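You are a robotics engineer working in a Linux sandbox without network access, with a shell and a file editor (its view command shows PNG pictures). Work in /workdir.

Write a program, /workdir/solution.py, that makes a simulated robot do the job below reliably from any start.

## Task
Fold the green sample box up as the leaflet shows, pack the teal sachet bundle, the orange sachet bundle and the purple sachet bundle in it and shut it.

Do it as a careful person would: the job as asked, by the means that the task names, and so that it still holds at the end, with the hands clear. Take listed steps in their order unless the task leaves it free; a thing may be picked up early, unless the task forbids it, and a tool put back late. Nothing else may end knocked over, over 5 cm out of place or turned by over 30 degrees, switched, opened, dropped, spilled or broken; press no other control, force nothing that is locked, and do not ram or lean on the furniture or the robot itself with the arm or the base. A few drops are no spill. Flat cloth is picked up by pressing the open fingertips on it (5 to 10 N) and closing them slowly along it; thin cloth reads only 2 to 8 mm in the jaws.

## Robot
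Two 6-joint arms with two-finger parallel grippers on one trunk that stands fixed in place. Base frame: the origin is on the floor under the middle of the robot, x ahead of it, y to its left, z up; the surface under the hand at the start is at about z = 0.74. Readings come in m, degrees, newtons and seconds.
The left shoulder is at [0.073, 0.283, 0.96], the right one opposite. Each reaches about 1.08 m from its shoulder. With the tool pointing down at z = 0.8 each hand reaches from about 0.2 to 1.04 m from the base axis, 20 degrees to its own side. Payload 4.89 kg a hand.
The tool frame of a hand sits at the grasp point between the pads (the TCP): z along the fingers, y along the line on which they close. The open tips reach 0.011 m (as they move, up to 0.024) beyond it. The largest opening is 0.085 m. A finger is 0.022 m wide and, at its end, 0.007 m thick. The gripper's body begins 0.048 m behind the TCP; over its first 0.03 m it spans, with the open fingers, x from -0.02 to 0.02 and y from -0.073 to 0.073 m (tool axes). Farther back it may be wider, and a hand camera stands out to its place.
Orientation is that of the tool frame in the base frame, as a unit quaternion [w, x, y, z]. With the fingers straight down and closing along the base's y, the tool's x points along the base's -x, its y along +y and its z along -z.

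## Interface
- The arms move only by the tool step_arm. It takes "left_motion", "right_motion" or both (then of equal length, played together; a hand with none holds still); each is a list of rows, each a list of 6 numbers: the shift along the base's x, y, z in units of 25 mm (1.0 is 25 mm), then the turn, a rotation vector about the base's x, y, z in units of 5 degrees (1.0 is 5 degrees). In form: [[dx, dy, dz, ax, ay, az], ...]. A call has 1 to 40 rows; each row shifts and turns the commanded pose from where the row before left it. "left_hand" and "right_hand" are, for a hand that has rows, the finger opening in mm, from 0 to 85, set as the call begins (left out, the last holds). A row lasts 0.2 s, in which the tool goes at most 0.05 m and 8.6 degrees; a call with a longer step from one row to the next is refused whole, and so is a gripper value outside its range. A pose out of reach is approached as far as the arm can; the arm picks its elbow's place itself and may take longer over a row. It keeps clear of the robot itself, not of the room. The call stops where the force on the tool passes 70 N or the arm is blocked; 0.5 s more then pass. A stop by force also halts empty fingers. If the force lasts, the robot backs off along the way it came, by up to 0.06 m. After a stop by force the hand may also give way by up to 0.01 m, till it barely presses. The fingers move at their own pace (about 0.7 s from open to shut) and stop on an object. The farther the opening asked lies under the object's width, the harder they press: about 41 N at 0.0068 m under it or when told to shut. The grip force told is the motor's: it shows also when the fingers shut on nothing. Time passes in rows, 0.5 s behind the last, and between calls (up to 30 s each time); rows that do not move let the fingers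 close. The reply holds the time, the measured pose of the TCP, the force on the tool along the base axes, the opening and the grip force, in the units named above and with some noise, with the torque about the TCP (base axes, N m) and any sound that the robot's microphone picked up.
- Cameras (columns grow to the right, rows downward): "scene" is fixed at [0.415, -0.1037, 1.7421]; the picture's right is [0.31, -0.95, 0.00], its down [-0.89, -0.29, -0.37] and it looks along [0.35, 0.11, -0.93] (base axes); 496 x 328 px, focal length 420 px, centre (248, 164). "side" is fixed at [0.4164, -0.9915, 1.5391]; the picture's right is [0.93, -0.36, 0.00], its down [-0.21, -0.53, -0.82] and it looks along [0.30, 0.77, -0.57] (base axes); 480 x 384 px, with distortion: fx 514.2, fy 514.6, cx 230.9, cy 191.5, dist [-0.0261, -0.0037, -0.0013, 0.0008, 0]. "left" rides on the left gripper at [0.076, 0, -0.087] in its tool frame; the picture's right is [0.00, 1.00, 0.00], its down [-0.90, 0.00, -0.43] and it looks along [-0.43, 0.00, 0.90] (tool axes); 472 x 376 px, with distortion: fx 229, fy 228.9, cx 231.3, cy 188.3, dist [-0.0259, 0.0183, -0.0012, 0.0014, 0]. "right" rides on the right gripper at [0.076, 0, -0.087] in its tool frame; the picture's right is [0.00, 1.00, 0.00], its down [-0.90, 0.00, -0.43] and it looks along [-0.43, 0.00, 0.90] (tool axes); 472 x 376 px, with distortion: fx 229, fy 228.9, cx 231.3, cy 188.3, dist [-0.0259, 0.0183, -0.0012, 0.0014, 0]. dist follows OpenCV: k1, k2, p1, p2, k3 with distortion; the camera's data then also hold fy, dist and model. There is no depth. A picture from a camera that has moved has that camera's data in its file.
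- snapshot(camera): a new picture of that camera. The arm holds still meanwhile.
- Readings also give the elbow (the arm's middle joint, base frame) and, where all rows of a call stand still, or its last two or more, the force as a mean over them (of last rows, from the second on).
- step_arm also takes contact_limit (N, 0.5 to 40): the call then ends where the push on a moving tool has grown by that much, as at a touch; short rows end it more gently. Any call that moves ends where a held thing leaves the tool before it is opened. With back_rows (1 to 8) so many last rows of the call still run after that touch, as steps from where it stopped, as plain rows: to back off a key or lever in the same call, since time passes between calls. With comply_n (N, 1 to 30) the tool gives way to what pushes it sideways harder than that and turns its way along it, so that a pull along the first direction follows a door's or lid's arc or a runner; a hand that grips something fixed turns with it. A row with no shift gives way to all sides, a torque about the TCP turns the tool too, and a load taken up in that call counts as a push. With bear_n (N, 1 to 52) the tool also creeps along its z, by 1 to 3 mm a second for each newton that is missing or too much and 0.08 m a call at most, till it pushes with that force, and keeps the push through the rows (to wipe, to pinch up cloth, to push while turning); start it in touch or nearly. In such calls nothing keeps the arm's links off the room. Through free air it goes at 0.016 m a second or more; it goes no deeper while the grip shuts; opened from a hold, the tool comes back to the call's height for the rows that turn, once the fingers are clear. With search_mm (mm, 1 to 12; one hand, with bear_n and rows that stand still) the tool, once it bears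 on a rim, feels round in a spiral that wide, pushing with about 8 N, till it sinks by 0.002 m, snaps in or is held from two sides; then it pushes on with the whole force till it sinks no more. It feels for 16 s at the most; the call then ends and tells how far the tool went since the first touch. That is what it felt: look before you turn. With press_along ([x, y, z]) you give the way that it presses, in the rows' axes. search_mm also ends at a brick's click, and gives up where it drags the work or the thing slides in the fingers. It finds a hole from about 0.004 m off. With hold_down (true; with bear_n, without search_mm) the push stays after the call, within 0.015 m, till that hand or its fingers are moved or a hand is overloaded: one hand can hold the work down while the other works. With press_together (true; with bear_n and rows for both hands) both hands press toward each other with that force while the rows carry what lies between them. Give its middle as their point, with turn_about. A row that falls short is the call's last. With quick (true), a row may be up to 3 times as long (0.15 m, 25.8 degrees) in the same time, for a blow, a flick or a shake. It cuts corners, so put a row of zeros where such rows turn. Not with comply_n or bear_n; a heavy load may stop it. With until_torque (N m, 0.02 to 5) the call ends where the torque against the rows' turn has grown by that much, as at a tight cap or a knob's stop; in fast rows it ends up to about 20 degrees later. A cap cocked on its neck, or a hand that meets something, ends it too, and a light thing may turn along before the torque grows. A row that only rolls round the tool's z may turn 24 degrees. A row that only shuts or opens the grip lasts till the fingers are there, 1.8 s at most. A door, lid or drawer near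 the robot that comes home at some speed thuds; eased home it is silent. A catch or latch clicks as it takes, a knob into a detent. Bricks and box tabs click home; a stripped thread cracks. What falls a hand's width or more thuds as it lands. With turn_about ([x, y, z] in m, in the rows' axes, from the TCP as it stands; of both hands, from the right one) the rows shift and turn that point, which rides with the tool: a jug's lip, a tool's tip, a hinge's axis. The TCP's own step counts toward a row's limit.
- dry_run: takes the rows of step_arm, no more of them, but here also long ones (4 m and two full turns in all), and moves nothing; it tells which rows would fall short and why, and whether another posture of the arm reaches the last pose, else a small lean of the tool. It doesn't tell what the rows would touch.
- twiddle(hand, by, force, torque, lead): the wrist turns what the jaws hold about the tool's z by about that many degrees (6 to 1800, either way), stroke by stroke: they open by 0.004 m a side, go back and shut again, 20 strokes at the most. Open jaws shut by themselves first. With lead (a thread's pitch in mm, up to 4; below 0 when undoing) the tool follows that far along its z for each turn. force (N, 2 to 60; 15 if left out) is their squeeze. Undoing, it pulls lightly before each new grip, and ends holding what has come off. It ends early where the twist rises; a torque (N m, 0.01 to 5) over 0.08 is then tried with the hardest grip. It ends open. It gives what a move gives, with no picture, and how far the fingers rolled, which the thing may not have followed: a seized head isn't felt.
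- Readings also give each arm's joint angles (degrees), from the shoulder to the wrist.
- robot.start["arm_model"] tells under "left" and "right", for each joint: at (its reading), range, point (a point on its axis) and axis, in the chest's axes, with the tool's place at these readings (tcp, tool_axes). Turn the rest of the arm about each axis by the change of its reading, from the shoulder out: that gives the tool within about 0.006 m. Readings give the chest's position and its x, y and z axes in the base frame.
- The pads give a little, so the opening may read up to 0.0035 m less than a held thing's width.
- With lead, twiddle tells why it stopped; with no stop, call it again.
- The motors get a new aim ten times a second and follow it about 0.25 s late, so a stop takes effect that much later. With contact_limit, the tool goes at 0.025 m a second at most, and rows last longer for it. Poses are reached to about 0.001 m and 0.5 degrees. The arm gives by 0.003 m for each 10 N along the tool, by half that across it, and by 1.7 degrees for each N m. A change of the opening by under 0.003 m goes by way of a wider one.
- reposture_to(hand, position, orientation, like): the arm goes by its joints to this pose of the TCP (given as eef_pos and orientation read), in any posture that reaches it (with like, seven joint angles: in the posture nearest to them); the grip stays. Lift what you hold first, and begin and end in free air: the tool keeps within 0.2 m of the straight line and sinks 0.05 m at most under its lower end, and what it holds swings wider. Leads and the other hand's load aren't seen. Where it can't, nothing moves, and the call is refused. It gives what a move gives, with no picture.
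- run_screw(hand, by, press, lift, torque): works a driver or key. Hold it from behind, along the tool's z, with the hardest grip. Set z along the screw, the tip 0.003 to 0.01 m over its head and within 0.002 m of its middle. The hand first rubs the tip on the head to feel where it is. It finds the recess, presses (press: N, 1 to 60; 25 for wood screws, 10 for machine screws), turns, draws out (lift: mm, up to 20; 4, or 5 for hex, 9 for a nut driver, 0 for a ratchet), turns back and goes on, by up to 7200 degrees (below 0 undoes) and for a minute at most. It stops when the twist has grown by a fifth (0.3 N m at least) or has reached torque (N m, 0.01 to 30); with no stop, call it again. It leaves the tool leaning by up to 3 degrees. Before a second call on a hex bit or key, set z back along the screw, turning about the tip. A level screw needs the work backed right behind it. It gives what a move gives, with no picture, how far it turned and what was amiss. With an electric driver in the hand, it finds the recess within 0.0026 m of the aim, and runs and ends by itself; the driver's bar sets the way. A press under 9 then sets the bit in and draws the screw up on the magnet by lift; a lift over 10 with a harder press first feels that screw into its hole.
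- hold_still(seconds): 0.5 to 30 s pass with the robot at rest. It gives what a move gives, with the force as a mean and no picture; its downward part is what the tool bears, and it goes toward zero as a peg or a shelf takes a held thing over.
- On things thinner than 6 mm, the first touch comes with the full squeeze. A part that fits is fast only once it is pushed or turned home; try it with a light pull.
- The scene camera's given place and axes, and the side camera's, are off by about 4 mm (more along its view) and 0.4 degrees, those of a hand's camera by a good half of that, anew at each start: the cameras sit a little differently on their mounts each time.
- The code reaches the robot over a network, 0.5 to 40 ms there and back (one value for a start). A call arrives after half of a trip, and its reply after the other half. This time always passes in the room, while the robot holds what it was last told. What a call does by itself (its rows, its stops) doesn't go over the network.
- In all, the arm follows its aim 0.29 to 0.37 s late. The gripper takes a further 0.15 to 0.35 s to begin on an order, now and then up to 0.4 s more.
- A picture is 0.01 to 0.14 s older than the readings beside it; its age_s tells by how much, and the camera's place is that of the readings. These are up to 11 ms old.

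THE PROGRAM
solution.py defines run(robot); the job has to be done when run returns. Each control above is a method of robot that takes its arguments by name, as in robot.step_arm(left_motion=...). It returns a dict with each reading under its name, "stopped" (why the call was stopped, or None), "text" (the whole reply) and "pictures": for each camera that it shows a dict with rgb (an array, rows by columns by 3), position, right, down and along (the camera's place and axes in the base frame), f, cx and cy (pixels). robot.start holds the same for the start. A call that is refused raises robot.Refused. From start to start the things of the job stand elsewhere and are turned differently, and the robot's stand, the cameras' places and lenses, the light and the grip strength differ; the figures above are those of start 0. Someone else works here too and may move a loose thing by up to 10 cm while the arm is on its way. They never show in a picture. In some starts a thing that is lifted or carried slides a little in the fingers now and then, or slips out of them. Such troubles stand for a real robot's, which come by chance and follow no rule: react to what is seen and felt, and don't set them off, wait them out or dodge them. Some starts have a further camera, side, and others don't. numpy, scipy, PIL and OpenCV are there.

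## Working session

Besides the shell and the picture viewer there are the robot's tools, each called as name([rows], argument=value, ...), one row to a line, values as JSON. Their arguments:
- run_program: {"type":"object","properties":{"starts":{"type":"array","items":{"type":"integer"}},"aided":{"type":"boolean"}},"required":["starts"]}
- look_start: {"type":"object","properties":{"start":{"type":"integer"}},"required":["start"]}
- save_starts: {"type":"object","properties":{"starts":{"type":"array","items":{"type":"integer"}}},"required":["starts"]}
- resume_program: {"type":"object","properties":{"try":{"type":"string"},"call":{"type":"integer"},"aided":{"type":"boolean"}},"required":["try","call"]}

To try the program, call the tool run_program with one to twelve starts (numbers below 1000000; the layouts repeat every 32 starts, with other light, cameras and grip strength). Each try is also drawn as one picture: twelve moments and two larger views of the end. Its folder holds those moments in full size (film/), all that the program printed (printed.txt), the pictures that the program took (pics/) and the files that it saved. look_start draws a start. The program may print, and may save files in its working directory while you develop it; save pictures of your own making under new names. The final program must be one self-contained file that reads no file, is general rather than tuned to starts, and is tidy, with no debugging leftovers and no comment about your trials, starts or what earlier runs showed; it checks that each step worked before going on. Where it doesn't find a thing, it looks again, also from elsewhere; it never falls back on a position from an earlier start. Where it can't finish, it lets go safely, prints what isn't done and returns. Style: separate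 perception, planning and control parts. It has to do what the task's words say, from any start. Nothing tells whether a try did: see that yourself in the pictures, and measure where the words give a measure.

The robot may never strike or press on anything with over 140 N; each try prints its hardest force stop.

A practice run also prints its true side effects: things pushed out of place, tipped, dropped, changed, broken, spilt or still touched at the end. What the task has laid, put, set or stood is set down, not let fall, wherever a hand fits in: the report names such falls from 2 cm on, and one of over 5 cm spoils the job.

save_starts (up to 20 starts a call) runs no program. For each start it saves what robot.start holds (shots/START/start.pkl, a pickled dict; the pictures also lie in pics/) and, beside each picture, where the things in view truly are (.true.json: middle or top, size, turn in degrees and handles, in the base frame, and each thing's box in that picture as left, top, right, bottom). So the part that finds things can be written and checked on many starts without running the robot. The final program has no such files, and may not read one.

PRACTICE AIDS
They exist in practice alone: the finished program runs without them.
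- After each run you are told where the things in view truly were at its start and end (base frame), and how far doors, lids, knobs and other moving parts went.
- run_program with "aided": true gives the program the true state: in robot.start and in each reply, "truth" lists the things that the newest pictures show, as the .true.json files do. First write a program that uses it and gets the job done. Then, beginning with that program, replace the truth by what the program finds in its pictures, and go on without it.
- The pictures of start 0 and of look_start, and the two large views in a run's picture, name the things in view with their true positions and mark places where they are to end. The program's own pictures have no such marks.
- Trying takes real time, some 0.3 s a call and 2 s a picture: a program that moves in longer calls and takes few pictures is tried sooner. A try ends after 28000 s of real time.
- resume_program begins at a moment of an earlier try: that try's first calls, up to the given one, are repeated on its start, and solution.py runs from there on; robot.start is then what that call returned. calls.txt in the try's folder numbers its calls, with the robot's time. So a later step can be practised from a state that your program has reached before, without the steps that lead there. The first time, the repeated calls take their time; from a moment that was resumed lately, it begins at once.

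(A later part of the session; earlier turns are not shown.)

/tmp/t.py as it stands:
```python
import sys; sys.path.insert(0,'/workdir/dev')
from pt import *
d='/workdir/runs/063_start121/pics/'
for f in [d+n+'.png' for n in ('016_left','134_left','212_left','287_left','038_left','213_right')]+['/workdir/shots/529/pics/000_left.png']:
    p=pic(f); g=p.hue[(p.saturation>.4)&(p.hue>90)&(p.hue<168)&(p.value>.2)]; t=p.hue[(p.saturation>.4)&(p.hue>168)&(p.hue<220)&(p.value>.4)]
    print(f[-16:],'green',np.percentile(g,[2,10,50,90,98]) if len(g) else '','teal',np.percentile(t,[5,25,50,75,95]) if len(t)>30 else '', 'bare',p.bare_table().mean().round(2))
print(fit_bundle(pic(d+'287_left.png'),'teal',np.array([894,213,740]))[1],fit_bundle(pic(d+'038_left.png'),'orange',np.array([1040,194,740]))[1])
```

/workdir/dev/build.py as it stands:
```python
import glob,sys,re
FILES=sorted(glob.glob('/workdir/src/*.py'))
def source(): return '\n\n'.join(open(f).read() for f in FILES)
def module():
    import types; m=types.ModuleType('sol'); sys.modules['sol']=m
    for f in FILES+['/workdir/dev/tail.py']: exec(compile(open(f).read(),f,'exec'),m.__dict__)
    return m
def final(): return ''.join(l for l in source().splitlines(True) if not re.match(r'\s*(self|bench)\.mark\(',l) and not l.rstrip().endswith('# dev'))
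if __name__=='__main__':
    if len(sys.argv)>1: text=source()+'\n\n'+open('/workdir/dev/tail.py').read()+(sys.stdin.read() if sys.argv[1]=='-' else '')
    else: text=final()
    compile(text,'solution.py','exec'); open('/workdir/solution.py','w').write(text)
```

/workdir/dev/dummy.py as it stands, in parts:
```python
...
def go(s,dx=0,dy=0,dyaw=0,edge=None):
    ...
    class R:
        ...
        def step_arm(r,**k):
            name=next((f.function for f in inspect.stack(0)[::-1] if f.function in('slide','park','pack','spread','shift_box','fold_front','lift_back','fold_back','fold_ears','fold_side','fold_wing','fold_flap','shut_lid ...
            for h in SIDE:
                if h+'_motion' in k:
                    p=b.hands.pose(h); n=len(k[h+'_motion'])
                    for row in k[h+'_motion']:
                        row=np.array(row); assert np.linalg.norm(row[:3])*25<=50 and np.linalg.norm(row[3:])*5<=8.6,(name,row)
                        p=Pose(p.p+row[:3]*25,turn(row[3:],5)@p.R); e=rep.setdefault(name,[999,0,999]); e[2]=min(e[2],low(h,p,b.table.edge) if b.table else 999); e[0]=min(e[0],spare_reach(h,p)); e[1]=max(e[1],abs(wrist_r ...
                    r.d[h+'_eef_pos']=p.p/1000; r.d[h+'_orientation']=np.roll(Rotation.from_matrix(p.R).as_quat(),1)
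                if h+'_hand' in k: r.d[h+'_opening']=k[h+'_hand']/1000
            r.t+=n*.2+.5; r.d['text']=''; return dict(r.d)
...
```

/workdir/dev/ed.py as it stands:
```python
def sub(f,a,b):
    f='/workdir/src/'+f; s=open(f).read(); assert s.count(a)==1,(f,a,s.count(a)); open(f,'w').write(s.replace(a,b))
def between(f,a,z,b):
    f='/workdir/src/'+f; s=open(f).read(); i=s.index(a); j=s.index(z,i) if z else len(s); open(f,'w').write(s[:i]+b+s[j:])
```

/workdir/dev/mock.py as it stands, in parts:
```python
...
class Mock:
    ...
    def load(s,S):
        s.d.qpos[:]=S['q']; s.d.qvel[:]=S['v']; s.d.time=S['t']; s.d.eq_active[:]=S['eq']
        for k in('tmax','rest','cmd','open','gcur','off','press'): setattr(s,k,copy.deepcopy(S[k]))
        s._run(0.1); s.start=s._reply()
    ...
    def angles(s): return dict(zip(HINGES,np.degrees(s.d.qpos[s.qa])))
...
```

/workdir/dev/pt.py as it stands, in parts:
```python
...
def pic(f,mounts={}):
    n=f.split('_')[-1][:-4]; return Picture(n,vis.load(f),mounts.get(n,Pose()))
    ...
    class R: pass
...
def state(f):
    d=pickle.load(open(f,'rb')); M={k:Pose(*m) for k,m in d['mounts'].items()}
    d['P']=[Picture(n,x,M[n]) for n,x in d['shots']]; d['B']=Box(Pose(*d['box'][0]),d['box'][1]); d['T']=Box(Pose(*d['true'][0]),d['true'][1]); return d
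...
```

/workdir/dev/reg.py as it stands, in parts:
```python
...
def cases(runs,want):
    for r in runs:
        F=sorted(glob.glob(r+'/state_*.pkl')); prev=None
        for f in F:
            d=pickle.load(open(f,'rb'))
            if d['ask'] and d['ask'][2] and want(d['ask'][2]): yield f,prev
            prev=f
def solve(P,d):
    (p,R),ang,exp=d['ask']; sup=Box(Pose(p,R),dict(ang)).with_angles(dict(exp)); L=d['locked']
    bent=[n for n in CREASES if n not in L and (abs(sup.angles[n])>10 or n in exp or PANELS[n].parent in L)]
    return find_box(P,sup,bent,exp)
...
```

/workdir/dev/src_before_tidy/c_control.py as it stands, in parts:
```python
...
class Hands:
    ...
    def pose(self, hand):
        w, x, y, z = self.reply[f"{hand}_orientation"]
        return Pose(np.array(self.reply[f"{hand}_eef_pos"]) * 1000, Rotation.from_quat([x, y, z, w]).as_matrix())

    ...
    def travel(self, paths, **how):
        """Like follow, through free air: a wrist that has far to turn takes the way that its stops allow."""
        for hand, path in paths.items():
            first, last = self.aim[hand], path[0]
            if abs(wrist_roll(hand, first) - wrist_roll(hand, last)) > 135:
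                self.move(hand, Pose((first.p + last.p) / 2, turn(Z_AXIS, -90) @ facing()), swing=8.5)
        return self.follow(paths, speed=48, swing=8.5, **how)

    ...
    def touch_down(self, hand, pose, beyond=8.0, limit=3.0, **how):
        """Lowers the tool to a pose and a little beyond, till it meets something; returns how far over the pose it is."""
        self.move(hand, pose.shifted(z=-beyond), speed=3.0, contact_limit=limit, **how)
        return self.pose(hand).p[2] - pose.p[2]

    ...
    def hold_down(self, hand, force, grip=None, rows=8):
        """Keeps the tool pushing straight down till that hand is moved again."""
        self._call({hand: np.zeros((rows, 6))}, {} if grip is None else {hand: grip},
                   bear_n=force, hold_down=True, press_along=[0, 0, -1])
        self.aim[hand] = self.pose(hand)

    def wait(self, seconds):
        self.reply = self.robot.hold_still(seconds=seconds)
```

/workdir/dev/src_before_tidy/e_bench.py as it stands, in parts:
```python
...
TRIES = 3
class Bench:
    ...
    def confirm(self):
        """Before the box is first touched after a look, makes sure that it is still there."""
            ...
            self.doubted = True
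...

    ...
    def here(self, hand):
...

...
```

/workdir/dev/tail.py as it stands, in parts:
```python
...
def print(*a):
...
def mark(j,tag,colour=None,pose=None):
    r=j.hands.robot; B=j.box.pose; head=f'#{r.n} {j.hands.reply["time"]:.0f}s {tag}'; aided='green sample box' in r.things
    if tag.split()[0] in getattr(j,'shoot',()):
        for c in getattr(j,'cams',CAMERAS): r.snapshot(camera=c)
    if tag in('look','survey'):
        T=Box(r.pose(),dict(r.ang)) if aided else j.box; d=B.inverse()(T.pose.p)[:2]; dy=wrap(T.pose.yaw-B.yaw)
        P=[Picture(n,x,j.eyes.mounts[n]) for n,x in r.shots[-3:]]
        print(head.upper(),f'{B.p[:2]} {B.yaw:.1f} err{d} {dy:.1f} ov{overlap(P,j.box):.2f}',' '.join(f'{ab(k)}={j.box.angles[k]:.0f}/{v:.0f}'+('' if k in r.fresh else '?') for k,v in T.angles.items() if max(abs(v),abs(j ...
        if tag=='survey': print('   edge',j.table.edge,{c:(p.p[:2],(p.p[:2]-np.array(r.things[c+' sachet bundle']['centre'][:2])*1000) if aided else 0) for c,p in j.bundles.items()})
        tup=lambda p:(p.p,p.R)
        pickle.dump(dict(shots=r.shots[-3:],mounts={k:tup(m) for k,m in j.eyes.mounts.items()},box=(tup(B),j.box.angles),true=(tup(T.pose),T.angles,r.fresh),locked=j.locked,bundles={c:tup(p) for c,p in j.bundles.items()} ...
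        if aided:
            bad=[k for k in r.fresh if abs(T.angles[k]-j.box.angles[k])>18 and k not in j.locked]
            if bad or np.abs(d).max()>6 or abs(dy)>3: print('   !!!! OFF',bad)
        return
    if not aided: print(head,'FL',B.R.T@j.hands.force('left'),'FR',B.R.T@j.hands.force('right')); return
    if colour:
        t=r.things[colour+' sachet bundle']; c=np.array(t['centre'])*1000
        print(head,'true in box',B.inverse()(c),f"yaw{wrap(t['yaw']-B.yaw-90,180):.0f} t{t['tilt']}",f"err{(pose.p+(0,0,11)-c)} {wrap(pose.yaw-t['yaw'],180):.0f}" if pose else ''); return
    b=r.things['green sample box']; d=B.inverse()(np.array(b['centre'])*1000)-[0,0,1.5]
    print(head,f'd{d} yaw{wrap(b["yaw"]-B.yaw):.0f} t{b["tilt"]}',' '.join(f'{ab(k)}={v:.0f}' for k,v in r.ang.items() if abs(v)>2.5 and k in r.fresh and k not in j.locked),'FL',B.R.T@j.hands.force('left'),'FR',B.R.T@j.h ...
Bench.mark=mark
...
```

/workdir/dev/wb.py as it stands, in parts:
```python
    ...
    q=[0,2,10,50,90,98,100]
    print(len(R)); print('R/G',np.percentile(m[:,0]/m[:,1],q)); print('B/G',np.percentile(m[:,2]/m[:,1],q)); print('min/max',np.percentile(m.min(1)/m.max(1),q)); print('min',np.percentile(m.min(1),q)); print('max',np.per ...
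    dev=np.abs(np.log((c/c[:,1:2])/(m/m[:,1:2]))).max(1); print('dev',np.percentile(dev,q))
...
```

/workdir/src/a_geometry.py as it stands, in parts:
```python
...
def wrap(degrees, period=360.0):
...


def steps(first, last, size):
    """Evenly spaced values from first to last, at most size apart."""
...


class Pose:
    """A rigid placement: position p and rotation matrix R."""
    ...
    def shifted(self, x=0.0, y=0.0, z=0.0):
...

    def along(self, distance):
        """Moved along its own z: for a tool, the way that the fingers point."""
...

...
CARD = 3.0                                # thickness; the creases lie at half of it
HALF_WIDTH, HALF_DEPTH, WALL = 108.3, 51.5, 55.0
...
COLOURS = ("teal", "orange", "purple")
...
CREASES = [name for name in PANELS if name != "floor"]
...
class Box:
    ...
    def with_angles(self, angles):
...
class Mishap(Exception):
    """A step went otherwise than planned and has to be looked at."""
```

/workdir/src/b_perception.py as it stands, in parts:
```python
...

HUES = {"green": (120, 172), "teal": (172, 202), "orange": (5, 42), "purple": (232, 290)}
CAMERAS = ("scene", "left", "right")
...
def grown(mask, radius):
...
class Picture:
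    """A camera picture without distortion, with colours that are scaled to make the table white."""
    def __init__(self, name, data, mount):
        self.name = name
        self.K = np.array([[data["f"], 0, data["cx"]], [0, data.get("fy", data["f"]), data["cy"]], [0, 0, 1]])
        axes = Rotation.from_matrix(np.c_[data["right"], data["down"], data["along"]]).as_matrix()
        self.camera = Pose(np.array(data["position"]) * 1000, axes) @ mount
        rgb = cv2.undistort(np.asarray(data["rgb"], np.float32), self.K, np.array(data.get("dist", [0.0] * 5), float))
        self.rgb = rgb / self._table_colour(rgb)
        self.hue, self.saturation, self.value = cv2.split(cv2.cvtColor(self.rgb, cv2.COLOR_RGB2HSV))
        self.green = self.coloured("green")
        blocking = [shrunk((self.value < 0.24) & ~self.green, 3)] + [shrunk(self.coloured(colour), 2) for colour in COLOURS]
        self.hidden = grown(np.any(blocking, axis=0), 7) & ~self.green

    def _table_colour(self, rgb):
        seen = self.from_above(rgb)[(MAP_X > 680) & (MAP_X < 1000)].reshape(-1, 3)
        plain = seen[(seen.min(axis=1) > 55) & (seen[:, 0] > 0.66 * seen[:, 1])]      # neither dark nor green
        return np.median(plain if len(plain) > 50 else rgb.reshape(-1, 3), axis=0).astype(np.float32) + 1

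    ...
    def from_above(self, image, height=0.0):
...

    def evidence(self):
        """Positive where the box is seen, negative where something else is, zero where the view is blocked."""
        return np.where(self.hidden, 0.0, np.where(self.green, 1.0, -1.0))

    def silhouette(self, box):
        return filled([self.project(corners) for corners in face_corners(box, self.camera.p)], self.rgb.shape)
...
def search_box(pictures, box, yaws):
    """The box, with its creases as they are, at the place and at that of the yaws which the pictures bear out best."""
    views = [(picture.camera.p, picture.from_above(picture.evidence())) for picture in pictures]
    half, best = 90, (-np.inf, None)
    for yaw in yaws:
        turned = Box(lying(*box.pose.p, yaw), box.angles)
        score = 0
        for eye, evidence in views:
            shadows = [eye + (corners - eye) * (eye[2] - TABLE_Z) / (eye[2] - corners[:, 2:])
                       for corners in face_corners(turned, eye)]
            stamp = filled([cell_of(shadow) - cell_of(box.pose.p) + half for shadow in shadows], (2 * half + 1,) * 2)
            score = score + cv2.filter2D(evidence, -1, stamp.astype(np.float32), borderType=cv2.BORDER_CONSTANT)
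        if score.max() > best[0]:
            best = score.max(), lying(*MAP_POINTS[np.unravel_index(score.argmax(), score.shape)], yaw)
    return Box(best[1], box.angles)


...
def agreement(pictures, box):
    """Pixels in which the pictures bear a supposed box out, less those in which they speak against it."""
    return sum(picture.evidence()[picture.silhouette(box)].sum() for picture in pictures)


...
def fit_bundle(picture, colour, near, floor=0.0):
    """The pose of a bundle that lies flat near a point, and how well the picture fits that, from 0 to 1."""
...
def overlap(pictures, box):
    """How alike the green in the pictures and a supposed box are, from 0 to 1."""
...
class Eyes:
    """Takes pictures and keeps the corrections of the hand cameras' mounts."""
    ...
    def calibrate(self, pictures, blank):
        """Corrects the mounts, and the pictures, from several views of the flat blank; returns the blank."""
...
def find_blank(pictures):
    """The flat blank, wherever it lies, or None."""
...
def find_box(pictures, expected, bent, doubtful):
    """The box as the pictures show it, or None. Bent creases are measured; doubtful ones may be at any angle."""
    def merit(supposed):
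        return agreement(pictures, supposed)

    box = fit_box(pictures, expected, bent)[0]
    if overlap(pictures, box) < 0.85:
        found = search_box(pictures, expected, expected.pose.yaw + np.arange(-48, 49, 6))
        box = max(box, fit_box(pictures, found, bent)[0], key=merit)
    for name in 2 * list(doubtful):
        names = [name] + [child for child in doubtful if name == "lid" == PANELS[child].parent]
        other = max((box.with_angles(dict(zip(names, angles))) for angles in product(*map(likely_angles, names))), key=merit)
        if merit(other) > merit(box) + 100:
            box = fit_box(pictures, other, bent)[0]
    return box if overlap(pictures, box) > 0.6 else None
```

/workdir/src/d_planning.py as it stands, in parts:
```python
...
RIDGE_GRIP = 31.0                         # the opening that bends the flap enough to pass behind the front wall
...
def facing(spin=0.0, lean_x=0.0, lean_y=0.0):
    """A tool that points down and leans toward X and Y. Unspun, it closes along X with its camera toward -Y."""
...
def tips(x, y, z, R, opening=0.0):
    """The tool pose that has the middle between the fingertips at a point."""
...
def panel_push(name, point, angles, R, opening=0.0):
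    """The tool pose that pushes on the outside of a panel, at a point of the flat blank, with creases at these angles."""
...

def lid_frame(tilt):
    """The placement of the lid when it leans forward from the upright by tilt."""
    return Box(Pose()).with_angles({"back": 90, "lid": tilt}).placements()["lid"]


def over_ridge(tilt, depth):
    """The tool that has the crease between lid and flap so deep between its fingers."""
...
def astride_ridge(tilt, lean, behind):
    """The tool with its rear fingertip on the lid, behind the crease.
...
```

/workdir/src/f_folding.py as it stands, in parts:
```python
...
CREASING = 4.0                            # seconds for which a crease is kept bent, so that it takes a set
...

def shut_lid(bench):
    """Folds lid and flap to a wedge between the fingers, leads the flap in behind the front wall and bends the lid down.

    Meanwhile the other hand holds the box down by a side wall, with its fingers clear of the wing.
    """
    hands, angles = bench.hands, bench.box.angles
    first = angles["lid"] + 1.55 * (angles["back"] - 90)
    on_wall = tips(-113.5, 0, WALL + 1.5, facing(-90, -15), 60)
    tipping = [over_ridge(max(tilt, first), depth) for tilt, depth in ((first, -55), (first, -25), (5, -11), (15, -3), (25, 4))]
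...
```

```bash
cd /workdir/dev; python3 - <<'E'
from ed import *
sub('b_perception.py','''    def evidence(self):
        """Positive where the box is seen, negative where something else is, zero where the view is blocked."""
        return np.where(self.hidden, 0.0, np.where(self.green, 1.0, -1.0))

''','')
sub('b_perception.py','''        self.hidden = grown(np.any(blocking, axis=0), 7) & ~self.green
''','''        self.hidden = grown(np.any(blocking, axis=0), 7) & ~self.green
        # For the box where it is green, against it elsewhere, but for its brown cut edges and where the view is blocked.
        self.evidence = np.where(self.green, 1.0, np.where(self.hidden | grown(self.green, 2), 0.0, -1.0))
''')
sub('b_perception.py','picture.from_above(picture.evidence())','picture.from_above(picture.evidence)')
sub('b_perception.py','picture.evidence()[picture.silhouette(box)]','picture.evidence[picture.silhouette(box)]')
sub('b_perception.py','merit(box) + 100','merit(box) + 80')
sub('b_perception.py','"green": (120, 172), "teal": (172, 202)','"green": (110, 168), "teal": (168, 202)')
E
cat > reg2.py <<'E'
from reg import *
SH={'front':.75,'back':.75,'left outer':.8,'right outer':.8,'left wing':.85,'right wing':.85,'flap':.6}
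def passed(b,exp):
    if b is None: return None
    if exp.get('lid')==92: return bool(b.angles['lid']>80 and b.angles['flap']>75)
    sh=.93 if exp.get('back')==94 else next((SH[k] for k in exp if k in SH),.75)
    return all(b.angles[k]>sh*v for k,v in exp.items() if v>0)
def one(a):
    f,prev=a; d=state(f); exp=d['ask'][2]; b=solve(d['P'],d); T=d['T']; fresh=d['true'][2]; key=','.join(f'{ab(k)}{v}' for k,v in exp.items())
    def err(B): return (np.abs((B.pose.p-T.pose.p)[:2]).max(),abs(wrap(B.pose.yaw-T.pose.yaw)),{k:B.angles[k]-T.angles[k] for k in fresh if k not in d['locked']})
    s=state(prev); n=solve(s['P'],d)
    return f,key,passed(b,exp),passed(d['B'],exp),passed(T,exp),err(b),err(d['B']),passed(n,exp),passed(s['T'],exp),overlap(d['P'],b)
if __name__=='__main__':
    runs=sorted(glob.glob('/workdir/runs/'+sys.argv[1]))
    with Pool(2) as P: R=P.map(one,list(cases(runs,lambda e:True)),1)
    pickle.dump(R,open('/tmp/reg.pkl','wb'))
    for key in dict.fromkeys(r[1] for r in R):
        Q=[r for r in R if r[1]==key]; mx=lambda i:(round(max(r[i][0] for r in Q),1),round(max(r[i][1] for r in Q),1),round(max(max(map(abs,r[i][2].values()),default=0) for r in Q)))
        print(key,len(Q),'changed',sum(r[2]!=r[3] for r in Q),'wrong',sum(r[2]!=r[4] for r in Q),'falsepass',sum(bool(r[7]) and not r[8] for r in Q),'new',*mx(5),'old',*mx(6),f'ov{min(r[9] for r in Q):.2f}')
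E
time python3 reg2.py '062_*'
```

```text
Still running in the background as job /tmp/bash_jobs.1000/04ec728572dc (pid 11111).
```

```bash
cat /tmp/bash_jobs.1000/04ec728572dc/std*
```

```text
real	11m50.571s
user	22m7.709s
sys	0m2.926s
front79 12 changed 0 wrong 0 falsepass 0 new 1.5 0.2 1 old 1.5 0.2 1 ov0.94
back52 12 changed 0 wrong 0 falsepass 0 new 2.0 0.3 2 old 2.0 0.3 2 ov0.94
back94,lbe-35,rbe-35 12 changed 0 wrong 0 falsepass 0 new 1.8 0.2 2 old 1.8 0.2 2 ov0.91
rfe86,rbe83 12 changed 0 wrong 0 falsepass 0 new 1.9 0.3 3 old 1.9 0.3 3 ov0.91
lfe86,lbe83 12 changed 0 wrong 0 falsepass 0 new 1.7 0.3 4 old 1.7 0.3 4 ov0.90
ro90,rt94,ri85 12 changed 0 wrong 0 falsepass 0 new 2.8 0.7 8 old 2.8 0.7 8 ov0.90
lo90,lt94,li85 12 changed 0 wrong 0 falsepass 0 new 3.9 0.2 7 old 3.4 0.2 7 ov0.93
lw85 12 changed 0 wrong 0 falsepass 0 new 2.9 0.3 3 old 4.4 0.3 3 ov0.87
rw85 12 changed 0 wrong 0 falsepass 0 new 3.1 0.4 5 old 3.3 0.3 6 ov0.86
flap57,lid-9 12 changed 0 wrong 0 falsepass 0 new 2.5 0.3 8 old 3.1 0.3 8 ov0.84
lid90,flap90 21 changed 0 wrong 0 falsepass 0 new 3.4 0.6 6 old 3.7 0.6 6 ov0.85
```

```bash
cd /workdir/dev; sed -i 's/^print(\[(a,agreement.*//' /tmp/t.py; cat > /tmp/t2.py <<'E'
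import sys; sys.path.insert(0,'/workdir/dev')
from pt import *
import os
d='/workdir/runs/063_start121/pics/'
F=sorted(glob.glob(d+'*.png'))[4:]
tri=[F[i:i+3] for i in range(len(F)-2) if F[i].endswith('scene.png') and F[i+1].endswith('left.png') and F[i+2].endswith('right.png') and int(os.path.basename(F[i+2])[:3])-int(os.path.basename(F[i])[:3])==2]
P=[pic(f) for t in tri[:4] for f in t]; E=Eyes(None); box=E.calibrate(P,find_blank(P[-6:])); M=E.mounts
T={int(os.path.basename(t[0])[:3]):t for t in tri}
box=find_blank([pic(f,M) for f in T[90]]); ims=[]
for n,exp in ((107,{'front':79}),(133,{'back':52}),(144,{}),(165,{"back": 94, "left back ear": -35, "right back ear": -35}),(188,{'right front ear':86,'right back ear':83}),(211,{'left front ear':86,'left back ear':83})):
    P=[pic(f,M) for f in T[n]]; sup=box.with_angles(exp); bent=[k for k in CREASES if abs(sup.angles[k])>10 or k in exp]
    box=find_box(P,sup,bent,exp); print(n,box.pose.p,round(box.pose.yaw,1),{ab(k):round(v) for k,v in box.angles.items() if abs(v)>2},round(overlap(P,box),2))
E
python3 /tmp/t2.py
cat > cast.py <<'E'
from pt import *
import os
from multiprocessing import Pool
cv2.setNumThreads(1)
CASTS={'warm':(1.3,1,.82),'cold':(.76,1,1.22),'green':(.86,1.12,.86),'magenta':(1.15,.9,1.15),'bright':(1.3,1.3,1.3),'dark':(.6,.6,.6),'warmbright':(1.5,1.15,.95)}
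def cast(f,k):
    d=dict(vis.load(f)); d['rgb']=np.clip(np.asarray(d['rgb'],np.float32)*k,0,255).astype(np.uint8); return Picture(f.split('_')[-1][:-4],d,Pose())
def one(f):
    p=pic(f); out=[]
    c=p.camera.p; mid=c+p.camera.R[:,2]*(762-c[2])/p.camera.R[2,2]
    for col in COLOURS:
        pose,q=fit_bundle(p,col,mid)
        if q>.75:
            out.append((col,'orig',q,0,f))
            for n,k in CASTS.items():
                a,b=fit_bundle(cast(f,k),col,pose.p); out.append((col,n,b,np.linalg.norm(a.p-pose.p),f))
    return out
if __name__=='__main__':
    fs=[]
    for r in sorted(glob.glob('/workdir/runs/063_*')):
        if r.endswith('121'): continue
        F=sorted(glob.glob(r+'/pics/*.png'))[4:]; N={int(os.path.basename(f)[:3]) for f in F}
        fs+=[f for f in F if 'scene' not in f and not {int(os.path.basename(f)[:3])+d for d in(-1,1)}&N][::2]
    with Pool(2) as P: R=sum(P.map(one,fs),[])
    for col in COLOURS:
        print(col,' '.join(f"{n}:{np.min(q):.2f}/{np.median(q):.2f}/{np.max(e):.0f}mm/{np.sum(np.array(q)<.68)}of{len(q)}" for n in ['orig',*CASTS] for q,e in [zip(*[r[2:4] for r in R if r[:2]==(col,n)])]))
    for r in sorted(R,key=lambda r:r[2])[:8]: print(r)
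E
time python3 cast.py
```

```text
107 [697.1 -39.7 740. ] -86.2 {'front': 80} 0.97
133 [694.9 -37.6 740. ] -83.9 {'front': 77, 'back': 52} 0.96
144 [705.6 -35.2 740. ] -90.1 {'front': 76, 'back': 51} 0.96
165 [701.  -35.2 740. ] -91.5 {'front': 64, 'back': 96, 'lbe': -37, 'rbe': -37} 0.95
188 [701.9 -35.6 740. ] -91.5 {'front': 72, 'back': 94, 'lbe': -37, 'rfe': 87, 'rbe': 83} 0.94
211 [702.9 -34.6 740. ] -91.5 {'front': 75, 'back': 94, 'lfe': 87, 'lbe': -38, 'rfe': 88, 'rbe': 83} 0.94
teal orig:0.78/0.88/0mm/0of17 warm:0.54/0.88/2mm/1of17 cold:0.78/0.87/3mm/0of17 green:0.78/0.87/3mm/0of17 magenta:0.53/0.87/2mm/1of17 bright:0.77/0.85/3mm/0of17 dark:0.78/0.88/2mm/0of17 warmbright:0.53/0.85/2mm/1of17
orange orig:0.78/0.84/0mm/0of14 warm:0.78/0.81/2mm/0of14 cold:0.78/0.84/0mm/0of14 green:0.79/0.84/0mm/0of14 magenta:0.78/0.82/1mm/0of14 bright:0.78/0.81/2mm/0of14 dark:0.79/0.84/0mm/0of14 warmbright:0.75/0.77/5mm/0of14
purple orig:0.82/0.88/0mm/0of26 warm:0.82/0.88/5mm/0of26 cold:0.81/0.87/0mm/0of26 green:0.81/0.88/0mm/0of26 magenta:0.81/0.88/1mm/0of26 bright:0.80/0.85/0mm/0of26 dark:0.82/0.87/0mm/0of26 warmbright:0.81/0.87/1mm/0of26
('teal', 'warmbright', np.float64(0.528031281203143), np.float64(1.4142135623730951), '/workdir/runs/063_start109/pics/020_left.png')
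('teal', 'magenta', np.float64(0.5343441927204458), np.float64(1.4142135623730951), '/workdir/runs/063_start109/pics/020_left.png')
('teal', 'warm', np.float64(0.5441670167646785), np.float64(1.4142135623730951), '/workdir/runs/063_start109/pics/020_left.png')
('teal', 'magenta', np.float64(0.7319128763749188), np.float64(0.0), '/workdir/runs/063_start127/pics/020_left.png')
('teal', 'warmbright', np.float64(0.7477461651413081), np.float64(0.0), '/workdir/runs/063_start126/pics/240_left.png')
('orange', 'warmbright', np.float64(0.750126186965539), np.float64(2.23606797749979), '/workdir/runs/063_start100/pics/041_left.png')
('orange', 'warmbright', np.float64(0.7515511173039189), np.float64(0.0), '/workdir/runs/063_start109/pics/279_left.png')
('orange', 'warmbright', np.float64(0.7572670332256132), np.float64(0.0), '/workdir/runs/063_start124/pics/258_left.png')
real	2m31.940s
user	4m53.369s
sys	0m3.262s
```

```bash
cd /workdir/dev; python3 - <<'E'
from ed import *
sub('b_perception.py','''        plain = seen[(seen.min(axis=1) > 55) & (seen[:, 0] > 0.66 * seen[:, 1])]      # neither dark nor green
''','''        plain = seen[(seen.min(axis=1) > 55) & (seen[:, 1] < 1.3 * np.sqrt(seen[:, 0] * seen[:, 2]))]
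''')
sub('b_perception.py','''    def _table_colour(self, rgb):
''','''    def _table_colour(self, rgb):
        """The median of what is neither dark nor green, be the camera's colours warm or cold."""
''')
E
sed -i "s/print('min',np/print('G\/RB',np.percentile(m[:,1]\/np.sqrt(m[:,0]*m[:,2]),q)); print('min',np/" wb.py; python3 wb.py | head -12; sed -i "s/'green':(.86,1.12,.86),'magenta':(1.15,.9,1.15)/'green':(.92,1.08,.92),'magenta':(1.08,.92,1.08)/" cast.py; python3 cast.py | head -6
```

```text
252
R/G [0.9  1.02 1.05 1.1  1.15 1.17 1.42]
B/G [0.74 0.81 0.84 0.88 0.93 0.95 1.02]
min/max [0.52 0.7  0.74 0.8  0.88 0.91 0.95]
G/RB [0.97 0.99 0.99 1.01 1.04 1.05 1.08]
min [ 90.08 108.62 116.76 137.88 157.06 173.95 187.42]
max [118.88 134.82 147.52 171.01 197.65 216.7  228.36]
dev [0.   0.   0.   0.   0.   0.01 0.03]
shots/9/pics/000_scene.png [169.31 165.96 154.  ] [167.56 168.65 156.86] [151.73 158.64 160.5 ]
runs/063_start121/pics/000_left.png [177.96 131.19  99.59] [197.41 143.   108.61] [150.36 154.77 157.59]
shots/521/pics/000_scene.png [165.38 155.03 138.17] [166.95 158.89 141.87] [139.37 153.03 155.33]
runs/063_start109/pics/000_scene.png [152.84 150.66 141.21] [152.95 152.62 144.1 ] [147.05 154.54 156.34]
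teal orig:0.78/0.88/0mm/0of17 warm:0.79/0.88/1mm/0of17 cold:0.78/0.87/3mm/0of17 green:0.78/0.88/2mm/0of17 magenta:0.66/0.88/1mm/1of17 bright:0.77/0.85/3mm/0of17 dark:0.78/0.88/2mm/0of17 warmbright:0.74/0.85/3mm/0of17
orange orig:0.78/0.84/0mm/0of14 warm:0.78/0.81/2mm/0of14 cold:0.78/0.84/0mm/0of14 green:0.78/0.84/0mm/0of14 magenta:0.78/0.83/1mm/0of14 bright:0.78/0.81/2mm/0of14 dark:0.79/0.84/0mm/0of14 warmbright:0.75/0.78/5mm/0of14
purple orig:0.82/0.88/0mm/0of26 warm:0.82/0.88/1mm/0of26 cold:0.81/0.87/0mm/0of26 green:0.82/0.88/1mm/0of26 magenta:0.82/0.88/0mm/0of26 bright:0.80/0.85/0mm/0of26 dark:0.82/0.87/0mm/0of26 warmbright:0.82/0.87/0mm/0of26
('teal', 'magenta', np.float64(0.661193183661894), np.float64(1.4142135623730951), '/workdir/runs/063_start109/pics/020_left.png')
('teal', 'warmbright', np.float64(0.7383123751485667), np.float64(3.0), '/workdir/runs/063_start127/pics/020_left.png')
('teal', 'warmbright', np.float64(0.7477419827041366), np.float64(0.0), '/workdir/runs/063_start126/pics/240_left.png')
```

```bash
cd /workdir; python3 - <<'E'
import pickle,glob
for r in sorted(glob.glob('runs/062_*'))[:6]:
    out=[]
    for f in sorted(glob.glob(r+'/state_*.pkl')):
        d=pickle.load(open(f,'rb')); a=d['true'][1]; fr=d['true'][2]
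        if a['right outer']>50: out.append(f"{list(d['ask'][2])[0].replace(' ','')[:6] if d['ask'][2] else '-'}:{a['front']:.0f}{'' if 'front' in fr else '?'}/{a['back']:.0f}/{a['right top']:.0f}")
    print(r[-8:],' '.join(out))
E
cp runs/063_start117/film.png /tmp/f.png; python3 -c "
import cv2; im=cv2.imread('/tmp/f.png'); cv2.imwrite('/tmp/a.png',im)"; ls runs/063_start117/pics | grep png | tail -7
```

```text
_start32 righto:88?/88/94 leftou:89?/88/94 -:89?/88/94 -:89?/88/94 -:89?/88/94 -:89?/88/94 -:89?/88/94 leftwi:88?/87/93 rightw:88?/87/92 flap:87?/84/91 lid:84?/91/90
_start34 righto:89?/87/93 leftou:89?/87/93 -:89?/87/93 -:89?/87/93 -:89?/87/93 -:89?/87/93 -:89?/87/93 leftwi:88?/84/92 rightw:88?/84/91 flap:87?/84/90 lid:84?/91/90 lid:84?/90/90
_start37 righto:89?/88/95 leftou:89?/88/95 -:89?/88/95 -:89?/88/95 -:89?/88/95 -:89?/88/95 -:89?/88/95 -:89?/88/95 leftwi:88?/86/94 rightw:88?/88/93 flap:87?/84/91 lid:84?/88/90 lid:84?/91/90
_start39 righto:89?/89/94 leftou:89?/89/94 -:89?/89/94 -:89?/89/94 -:89?/89/94 -:89?/89/94 -:89?/89/94 leftwi:87?/84/93 rightw:88?/86/92 flap:87?/84/90 lid:84?/91/90
_start40 righto:89?/88/95 leftou:88?/88/95 -:88?/88/95 -:88?/88/95 -:88?/88/95 -:88?/88/95 -:88?/88/95 leftwi:88?/85/94 rightw:88?/87/93 flap:87?/84/91 lid:84?/91/91 lid:84?/91/90
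_start42 righto:89?/87/94 leftou:89?/87/94 -:89?/87/94 -:89?/87/94 -:89?/87/94 -:89?/87/94 -:89?/87/94 leftwi:88?/86/93 rightw:88?/86/92 flap:87?/84/91 lid:84?/91/90 lid:84?/91/89
391_scene.png
392_left.png
393_right.png
395_scene.png
402_scene.png
403_left.png
404_right.png
```

```bash
cd /workdir; python3 - <<'E'
import cv2,numpy as np
d='runs/063_start117/'
a=cv2.imread(d+'pics/403_left.png')[60:300,130:340]; b=cv2.imread(d+'pics/404_right.png')[60:300,130:340]
f=cv2.imread(d+'film.png')[600:]
top=np.hstack([cv2.resize(x,None,fx=3,fy=3,interpolation=cv2.INTER_CUBIC) for x in(a,b)])
cv2.imwrite('/tmp/a.png',top)
E
tail -32 runs/062_start32/log.txt | cut -c1-190
```

```text
#302 609s inspect teal 0.87 true in box [-57.6  -2.7  14. ] yaw-0 t0 err[0.8 0.3 0. ] -2
#302 609s inspect orange 0.86 true in box [69.4  3.  14. ] yaw2 t0 err[-3.1  0.4  0. ] 0
#302 609s inspect purple 0.84 true in box [-1.6  1.2 14. ] yaw-0 t0 err[3.8 0.6 0. ] -1
#309 619s inspect teal 0.87 true in box [-57.6  -2.7  14. ] yaw-0 t0 err[0.8 1.3 0. ] -1
#309 619s inspect orange 0.86 true in box [60.4  5.  14. ] yaw2 t0 err[-3.1  1.4  0. ] 0
#309 619s inspect purple 0.84 true in box [-1.6  1.2 14. ] yaw-0 t0 err[3.8 0.6 0. ] -1
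#313 622S LOOK [655.8 -26.6] -89.9 err[ 1.4 -1.8] -0.1 ov0.90  cpu57
#318 631s pinched 3.4 d[ 1.4 -1.8  0.5] yaw-0 t0  FL [-0.1 -0.1  0. ] FR [-0.  -0.2 -0. ] sp57
#321 643s left wing d[2.4 0.2 0.5] yaw-1 t0 lid=-3 lw=149 FL [-1.5 -0.9  0.2] FR [2.1 1.1 0. ] sp249
#328 652S LOOK [656.4 -27. ] -89.9 err[ 0.7 -1.4] -0.1 ov0.92 lw=87/86 cpu59
#333 661s pinched 3.0 d[1.  2.6 0.5] yaw-0 t0 lw=86 FL [0.3 0.2 0. ] FR [-0.  -0.2  0. ] sp221
#336 674s right wing d[-1.   2.6  0.5] yaw1 t0 lid=-3 rw=150 FL [-1.1  0.1  0.6] FR [ 1.4 -0.9  0.1] sp259
#343 682S LOOK [660.2 -26. ] -89.8 err[ 1.  -1.5] 0.1 ov0.92 lw=89/86 rw=90/87 cpu62
#348 691s pinched 3.1 d[1.  0.8 0.5] yaw-0 t0 lw=86 FL [ 0.  -0.3  0. ] FR [-0.2 -0.2 -0. ] sp151
#350 696s flap pinched 3.0 d[1.  0.8 0.5] yaw-0 t0 lw=86 rw=87 FL [ 0.1 -0.1  0. ] FR [ 0.1  0.  -0. ] sp156
#352 704s flap bent d[-0.   2.8  0.5] yaw1 t1 lid=-18 flap=107 rw=87 FL [1.3 3.2 2.9] FR [-0.5 -3.1  2.9] sp173
#361 715S LOOK [663.3 -25.5] -89.8 err[ 1.2 -1.6] 0.0 ov0.88 lid=-10/-6 flap=58/59 lw=90/86 rw=91/87 cpu68
#365 728s touched -0.8 d[ 1.5 -1.3 -0.5] yaw-0 t0 lid=-6 flap=59 lw=86 rw=87 FL [ 0.1 -0.1  1. ] FR [-0.5  0.  -0.2] sp140
#366 730s held [ 0.1 -0.1 -2.3] d[ 1.5 -1.3 -0.5] yaw-0 t0 lid=-6 flap=59 lw=86 rw=87 FL [-1.1 -2.9 20.6] FR [ 0.1 -0.1 -0.1] sp999
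#367 735s tipped d[ 1.5 -1.3 -0.5] yaw-0 t0 lid=20 flap=82 lw=86 rw=87 FL [ 0.7 -3.3 24.3] FR [1.3 0.5 3.5] sp140
#368 738s wedged d[ 1.5 -1.3 -0.5] yaw-0 t0 lid=37 flap=116 lw=87 rw=87 FL [ 0.2 -3.7 24.3] FR [ 0.6 -2.5  5.6] sp188
#369 742s flap in d[ 1.5 -1.3 -0.5] yaw-0 t0 lid=64 flap=117 lw=88 rw=88 FL [-0.1 -3.3 24.8] FR [ 0.4 -2.7  3.7] sp255
   #370 STOP stopped in row 8 (right hand): the held thing left the tool; the commanded pose is now the
#371 745s released d[ 1.5 -1.3 -0.5] yaw-0 t0 lid=80 flap=96 lw=89 rw=89 FL [-1.7 -3.2 25.9] FR [1.6 1.2 2.6] sp214
#372 748s off d[ 1.5 -1.3 -0.5] yaw-0 t0 lid=80 flap=96 lw=89 rw=89 FL [-0.3 -3.  25.1] FR [-0.5  0.3  0.6] sp207
   #373 STOP stopped in row 4 (left hand): the held thing left the tool; the commanded pose is now the 
#376 756s ajar 11.5 d[ 1.5 -1.3 -0.5] yaw-0 t0 lid=81 flap=95 lw=89 rw=89 FL [0.1 0.8 0.1] FR [-0.9 -0.3 -0.5] sp215
#377 759s down -1.0 d[ 1.5 -1.3 -0.5] yaw-0 t0 lid=89 flap=90 lw=89 rw=89 FL [ 0.1  0.  -0. ] FR [-0.1 -0.5  2.3] sp999
#379 764s ajar -1.3 d[ 1.5 -1.3 -0.5] yaw-0 t0 lid=90 flap=89 lw=89 rw=89 FL [ 1.  -0.7 -0.6] FR [ 0.2 -0.   0. ] sp220
#380 766s down -3.8 d[ 1.5 -1.3 -0.5] yaw-0 t0 lid=91 flap=88 lw=89 rw=89 FL [ 0.  -0.1  0. ] FR [ 1.3 -0.8  7.4] sp999
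#385 770S LOOK [661.1 -25.2] -90.0 err[1.4 0.9] 0.0 ov0.88 lid=90/91? flap=87/88? lw=90/89 rw=91/89 cpu76
The box is folded, packed and shut.
```

View /tmp/a.png

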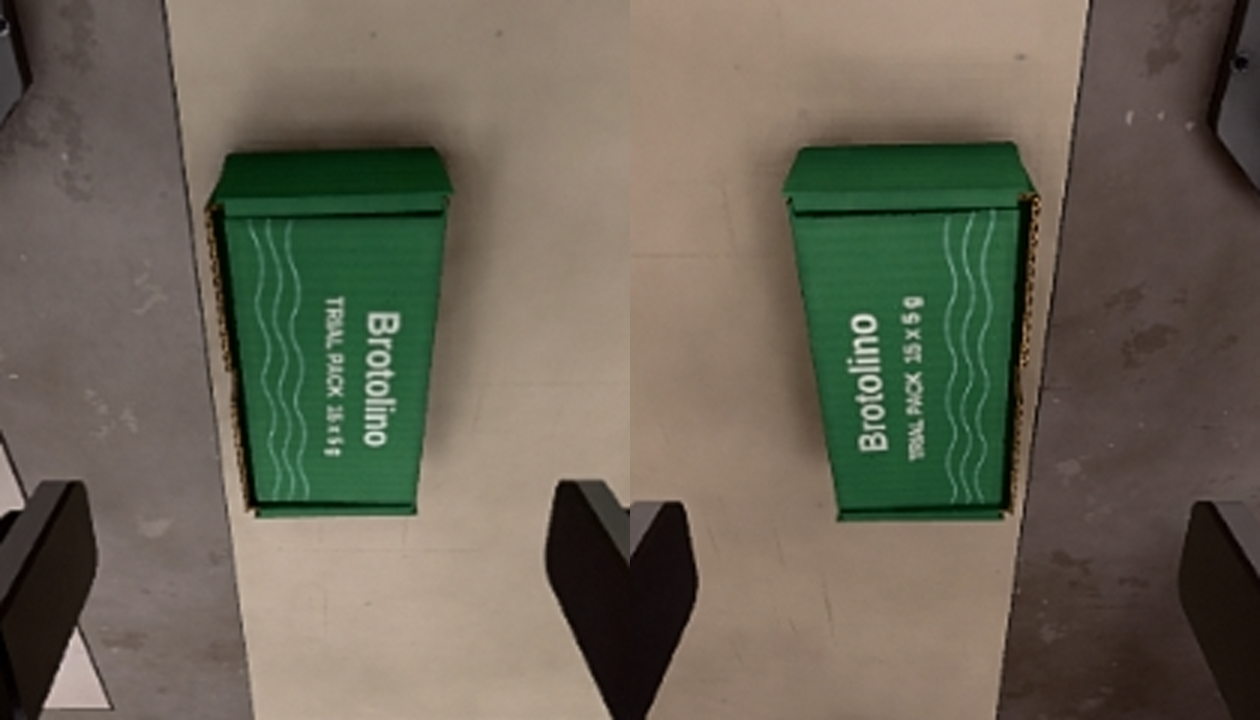

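```bash
cd /workdir/dev; python3 - <<'E'
from ed import *
between('f_folding.py','def shut_lid(bench):',None,'''def hold_side_wall(bench, waiting, opening):
    """Pins the box by its left side wall, clear of the lid's wing, while the right hand goes to wait at a pose."""
    hands, box = bench.hands, bench.box.pose
    hands.travel({"left": [box @ ON_SIDE_WALL.along(-60).shifted(x=-40)], "right": [box @ waiting]},
                 grips={"left": 60, "right": opening})
    bench.confirm()
    bench.go("left", ON_SIDE_WALL.along(-20).shifted(x=-5), ON_SIDE_WALL.shifted(z=8), speed=15)
    if abs(hands.touch_down("left", box @ ON_SIDE_WALL)) > 5:
        raise Mishap("the fingers did not get down on the side wall")
    hands.hold_down("left", 25)


def leave_side_wall(bench):
    bench.go("left", ON_SIDE_WALL.along(-20), ON_SIDE_WALL.along(-80).shifted(x=-60), speed=20)


def shut_lid(bench):
    """Folds lid and flap to a wedge between the fingers, leads the flap in behind the front wall and bends the lid down."""
    first = bench.box.angles["lid"] + 1.55 * (bench.box.angles["back"] - 90)
    tipping = [over_ridge(max(tilt, first), depth) for tilt, depth in ((first, -55), (first, -25), (5, -11), (15, -3), (25, 4))]
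    wedged = [astride_ridge(tilt, 29 - tilt, 30) for tilt in steps(np.clip(first, 34, 66), 68, 2)]
    freed = [astride_ridge(68 + 9 * part, -39 + 45 * part, 30 - 7 * part) for part in steps(0, 1, 0.12)]
    lowered = [astride_ridge(tilt, 6, 23) for tilt in steps(77, 93, 2)]
    hold_side_wall(bench, tipping[0], RIDGE_GRIP)
    bench.go("right", *tipping, speed=6)
    bench.mark("tipped")
    bench.go("right", *wedged[:5], speed=6)
    bench.mark("wedged")
    bench.go("right", *wedged[4:])
    bench.mark("flap in")
    bench.go("right", *freed)
    bench.mark("released")
    bench.go("right", *lowered, contact_limit=12)
    bench.hands.wait(CREASING)
    bench.mark("lowered")
    bench.go("right", bench.here("right").shifted(y=-3, z=45), speed=8)
    bench.mark("off")
    leave_side_wall(bench)


def square_front(bench):
    """Pushes the front wall, which the flap has forced outward, upright again."""
    arc = [panel_push("front", (20, -95), {"front": angle}, facing(90, 8, -20)) for angle in steps(70, 96, 2)]
    bench.go("right", arc[0].shifted(z=50), arc[0], speed=15)
    bench.go("right", *arc, contact_limit=6)
    bench.hands.wait(CREASING)
    bench.mark("squared")
    bench.go("right", arc[0], arc[0].shifted(z=50), speed=10)


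def press_lid(bench):
    """Presses the lid, whose flap is already behind the front wall, home till a light touch finds that it stays there."""
    level = tips(10, -28, WALL + CARD, facing(90))
    hold_side_wall(bench, level.shifted(z=70), 0)
    for presses in range(TRIES + 1):
        bench.go("right", level.shifted(z=35), speed=12)
        ajar = bench.hands.touch_down("right", bench.box.pose @ level, limit=2)
        bench.mark(f"ajar {ajar:.1f}")
        if presses and ajar < 1:
            bench.go("right", level.shifted(z=35), speed=8)
            leave_side_wall(bench)
            return
        bench.hands.touch_down("right", bench.box.pose @ level, beyond=6, limit=6)
        bench.hands.wait(CREASING)
        bench.mark(f"down {bench.here('right').p[2] - level.p[2]:.1f}")
        bench.go("right", level.shifted(z=35), speed=8)
        square_front(bench)
    raise Mishap("the lid does not stay down")
''')
sub('d_planning.py','''def lid_frame(tilt):''','''ON_SIDE_WALL = tips(-113.5, 0, WALL + 1.5, facing(-90, -15), 60)      # the open left hand, bearing on the wall's top


def lid_frame(tilt):''')
E
sed -i "s/if abs(v)>2.5 and k in r.fresh and k not in j.locked),'FL'/if abs(v)>2.5 and (k in r.fresh and k not in j.locked or k in('front','back') and k in j.locked)),'FL'/" tail.py
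sed -i "s/'shut_lid','draw_in'/'shut_lid','press_lid','draw_in'/" dummy.py
timeout 550 python3 -c "
import dummy; dummy.go(12,12.9,-18,-3.8)" 2>&1 | tail -1; timeout 500 python3 -c "
import dummy; dummy.go(0,-19,-27,5.9)" 2>&1 | tail -1; cd ..; python3 dev/build.py dev
```

```text
12 e678 670s withdraw:21/150/233 park:31/72/132 slide:9/158/265 fold_front:105/79/246 lift_back:25/80/162 fold_back:52/89/233 fold_ears:75/82/154 fold_side:119/92/180 pack:44/83/213 spread:172/78/250 draw_in:164/27/270 fold_wing:131/99/275 fold_flap:104/109/112 shut_lid:85/88/262 press_lid:142/88/279
0 e578 616s withdraw:60/114/253 park:38/79/257 slide:133/80/265 fold_front:188/78/239 lift_back:75/79/162 fold_back:84/82/233 fold_ears:161/82/144 fold_side:225/106/180 pack:63/80/242 spread:273/78/250 draw_in:274/20/271 fold_wing:247/111/270 fold_flap:168/122/106 shut_lid:181/84/263 press_lid:247/84/282
```

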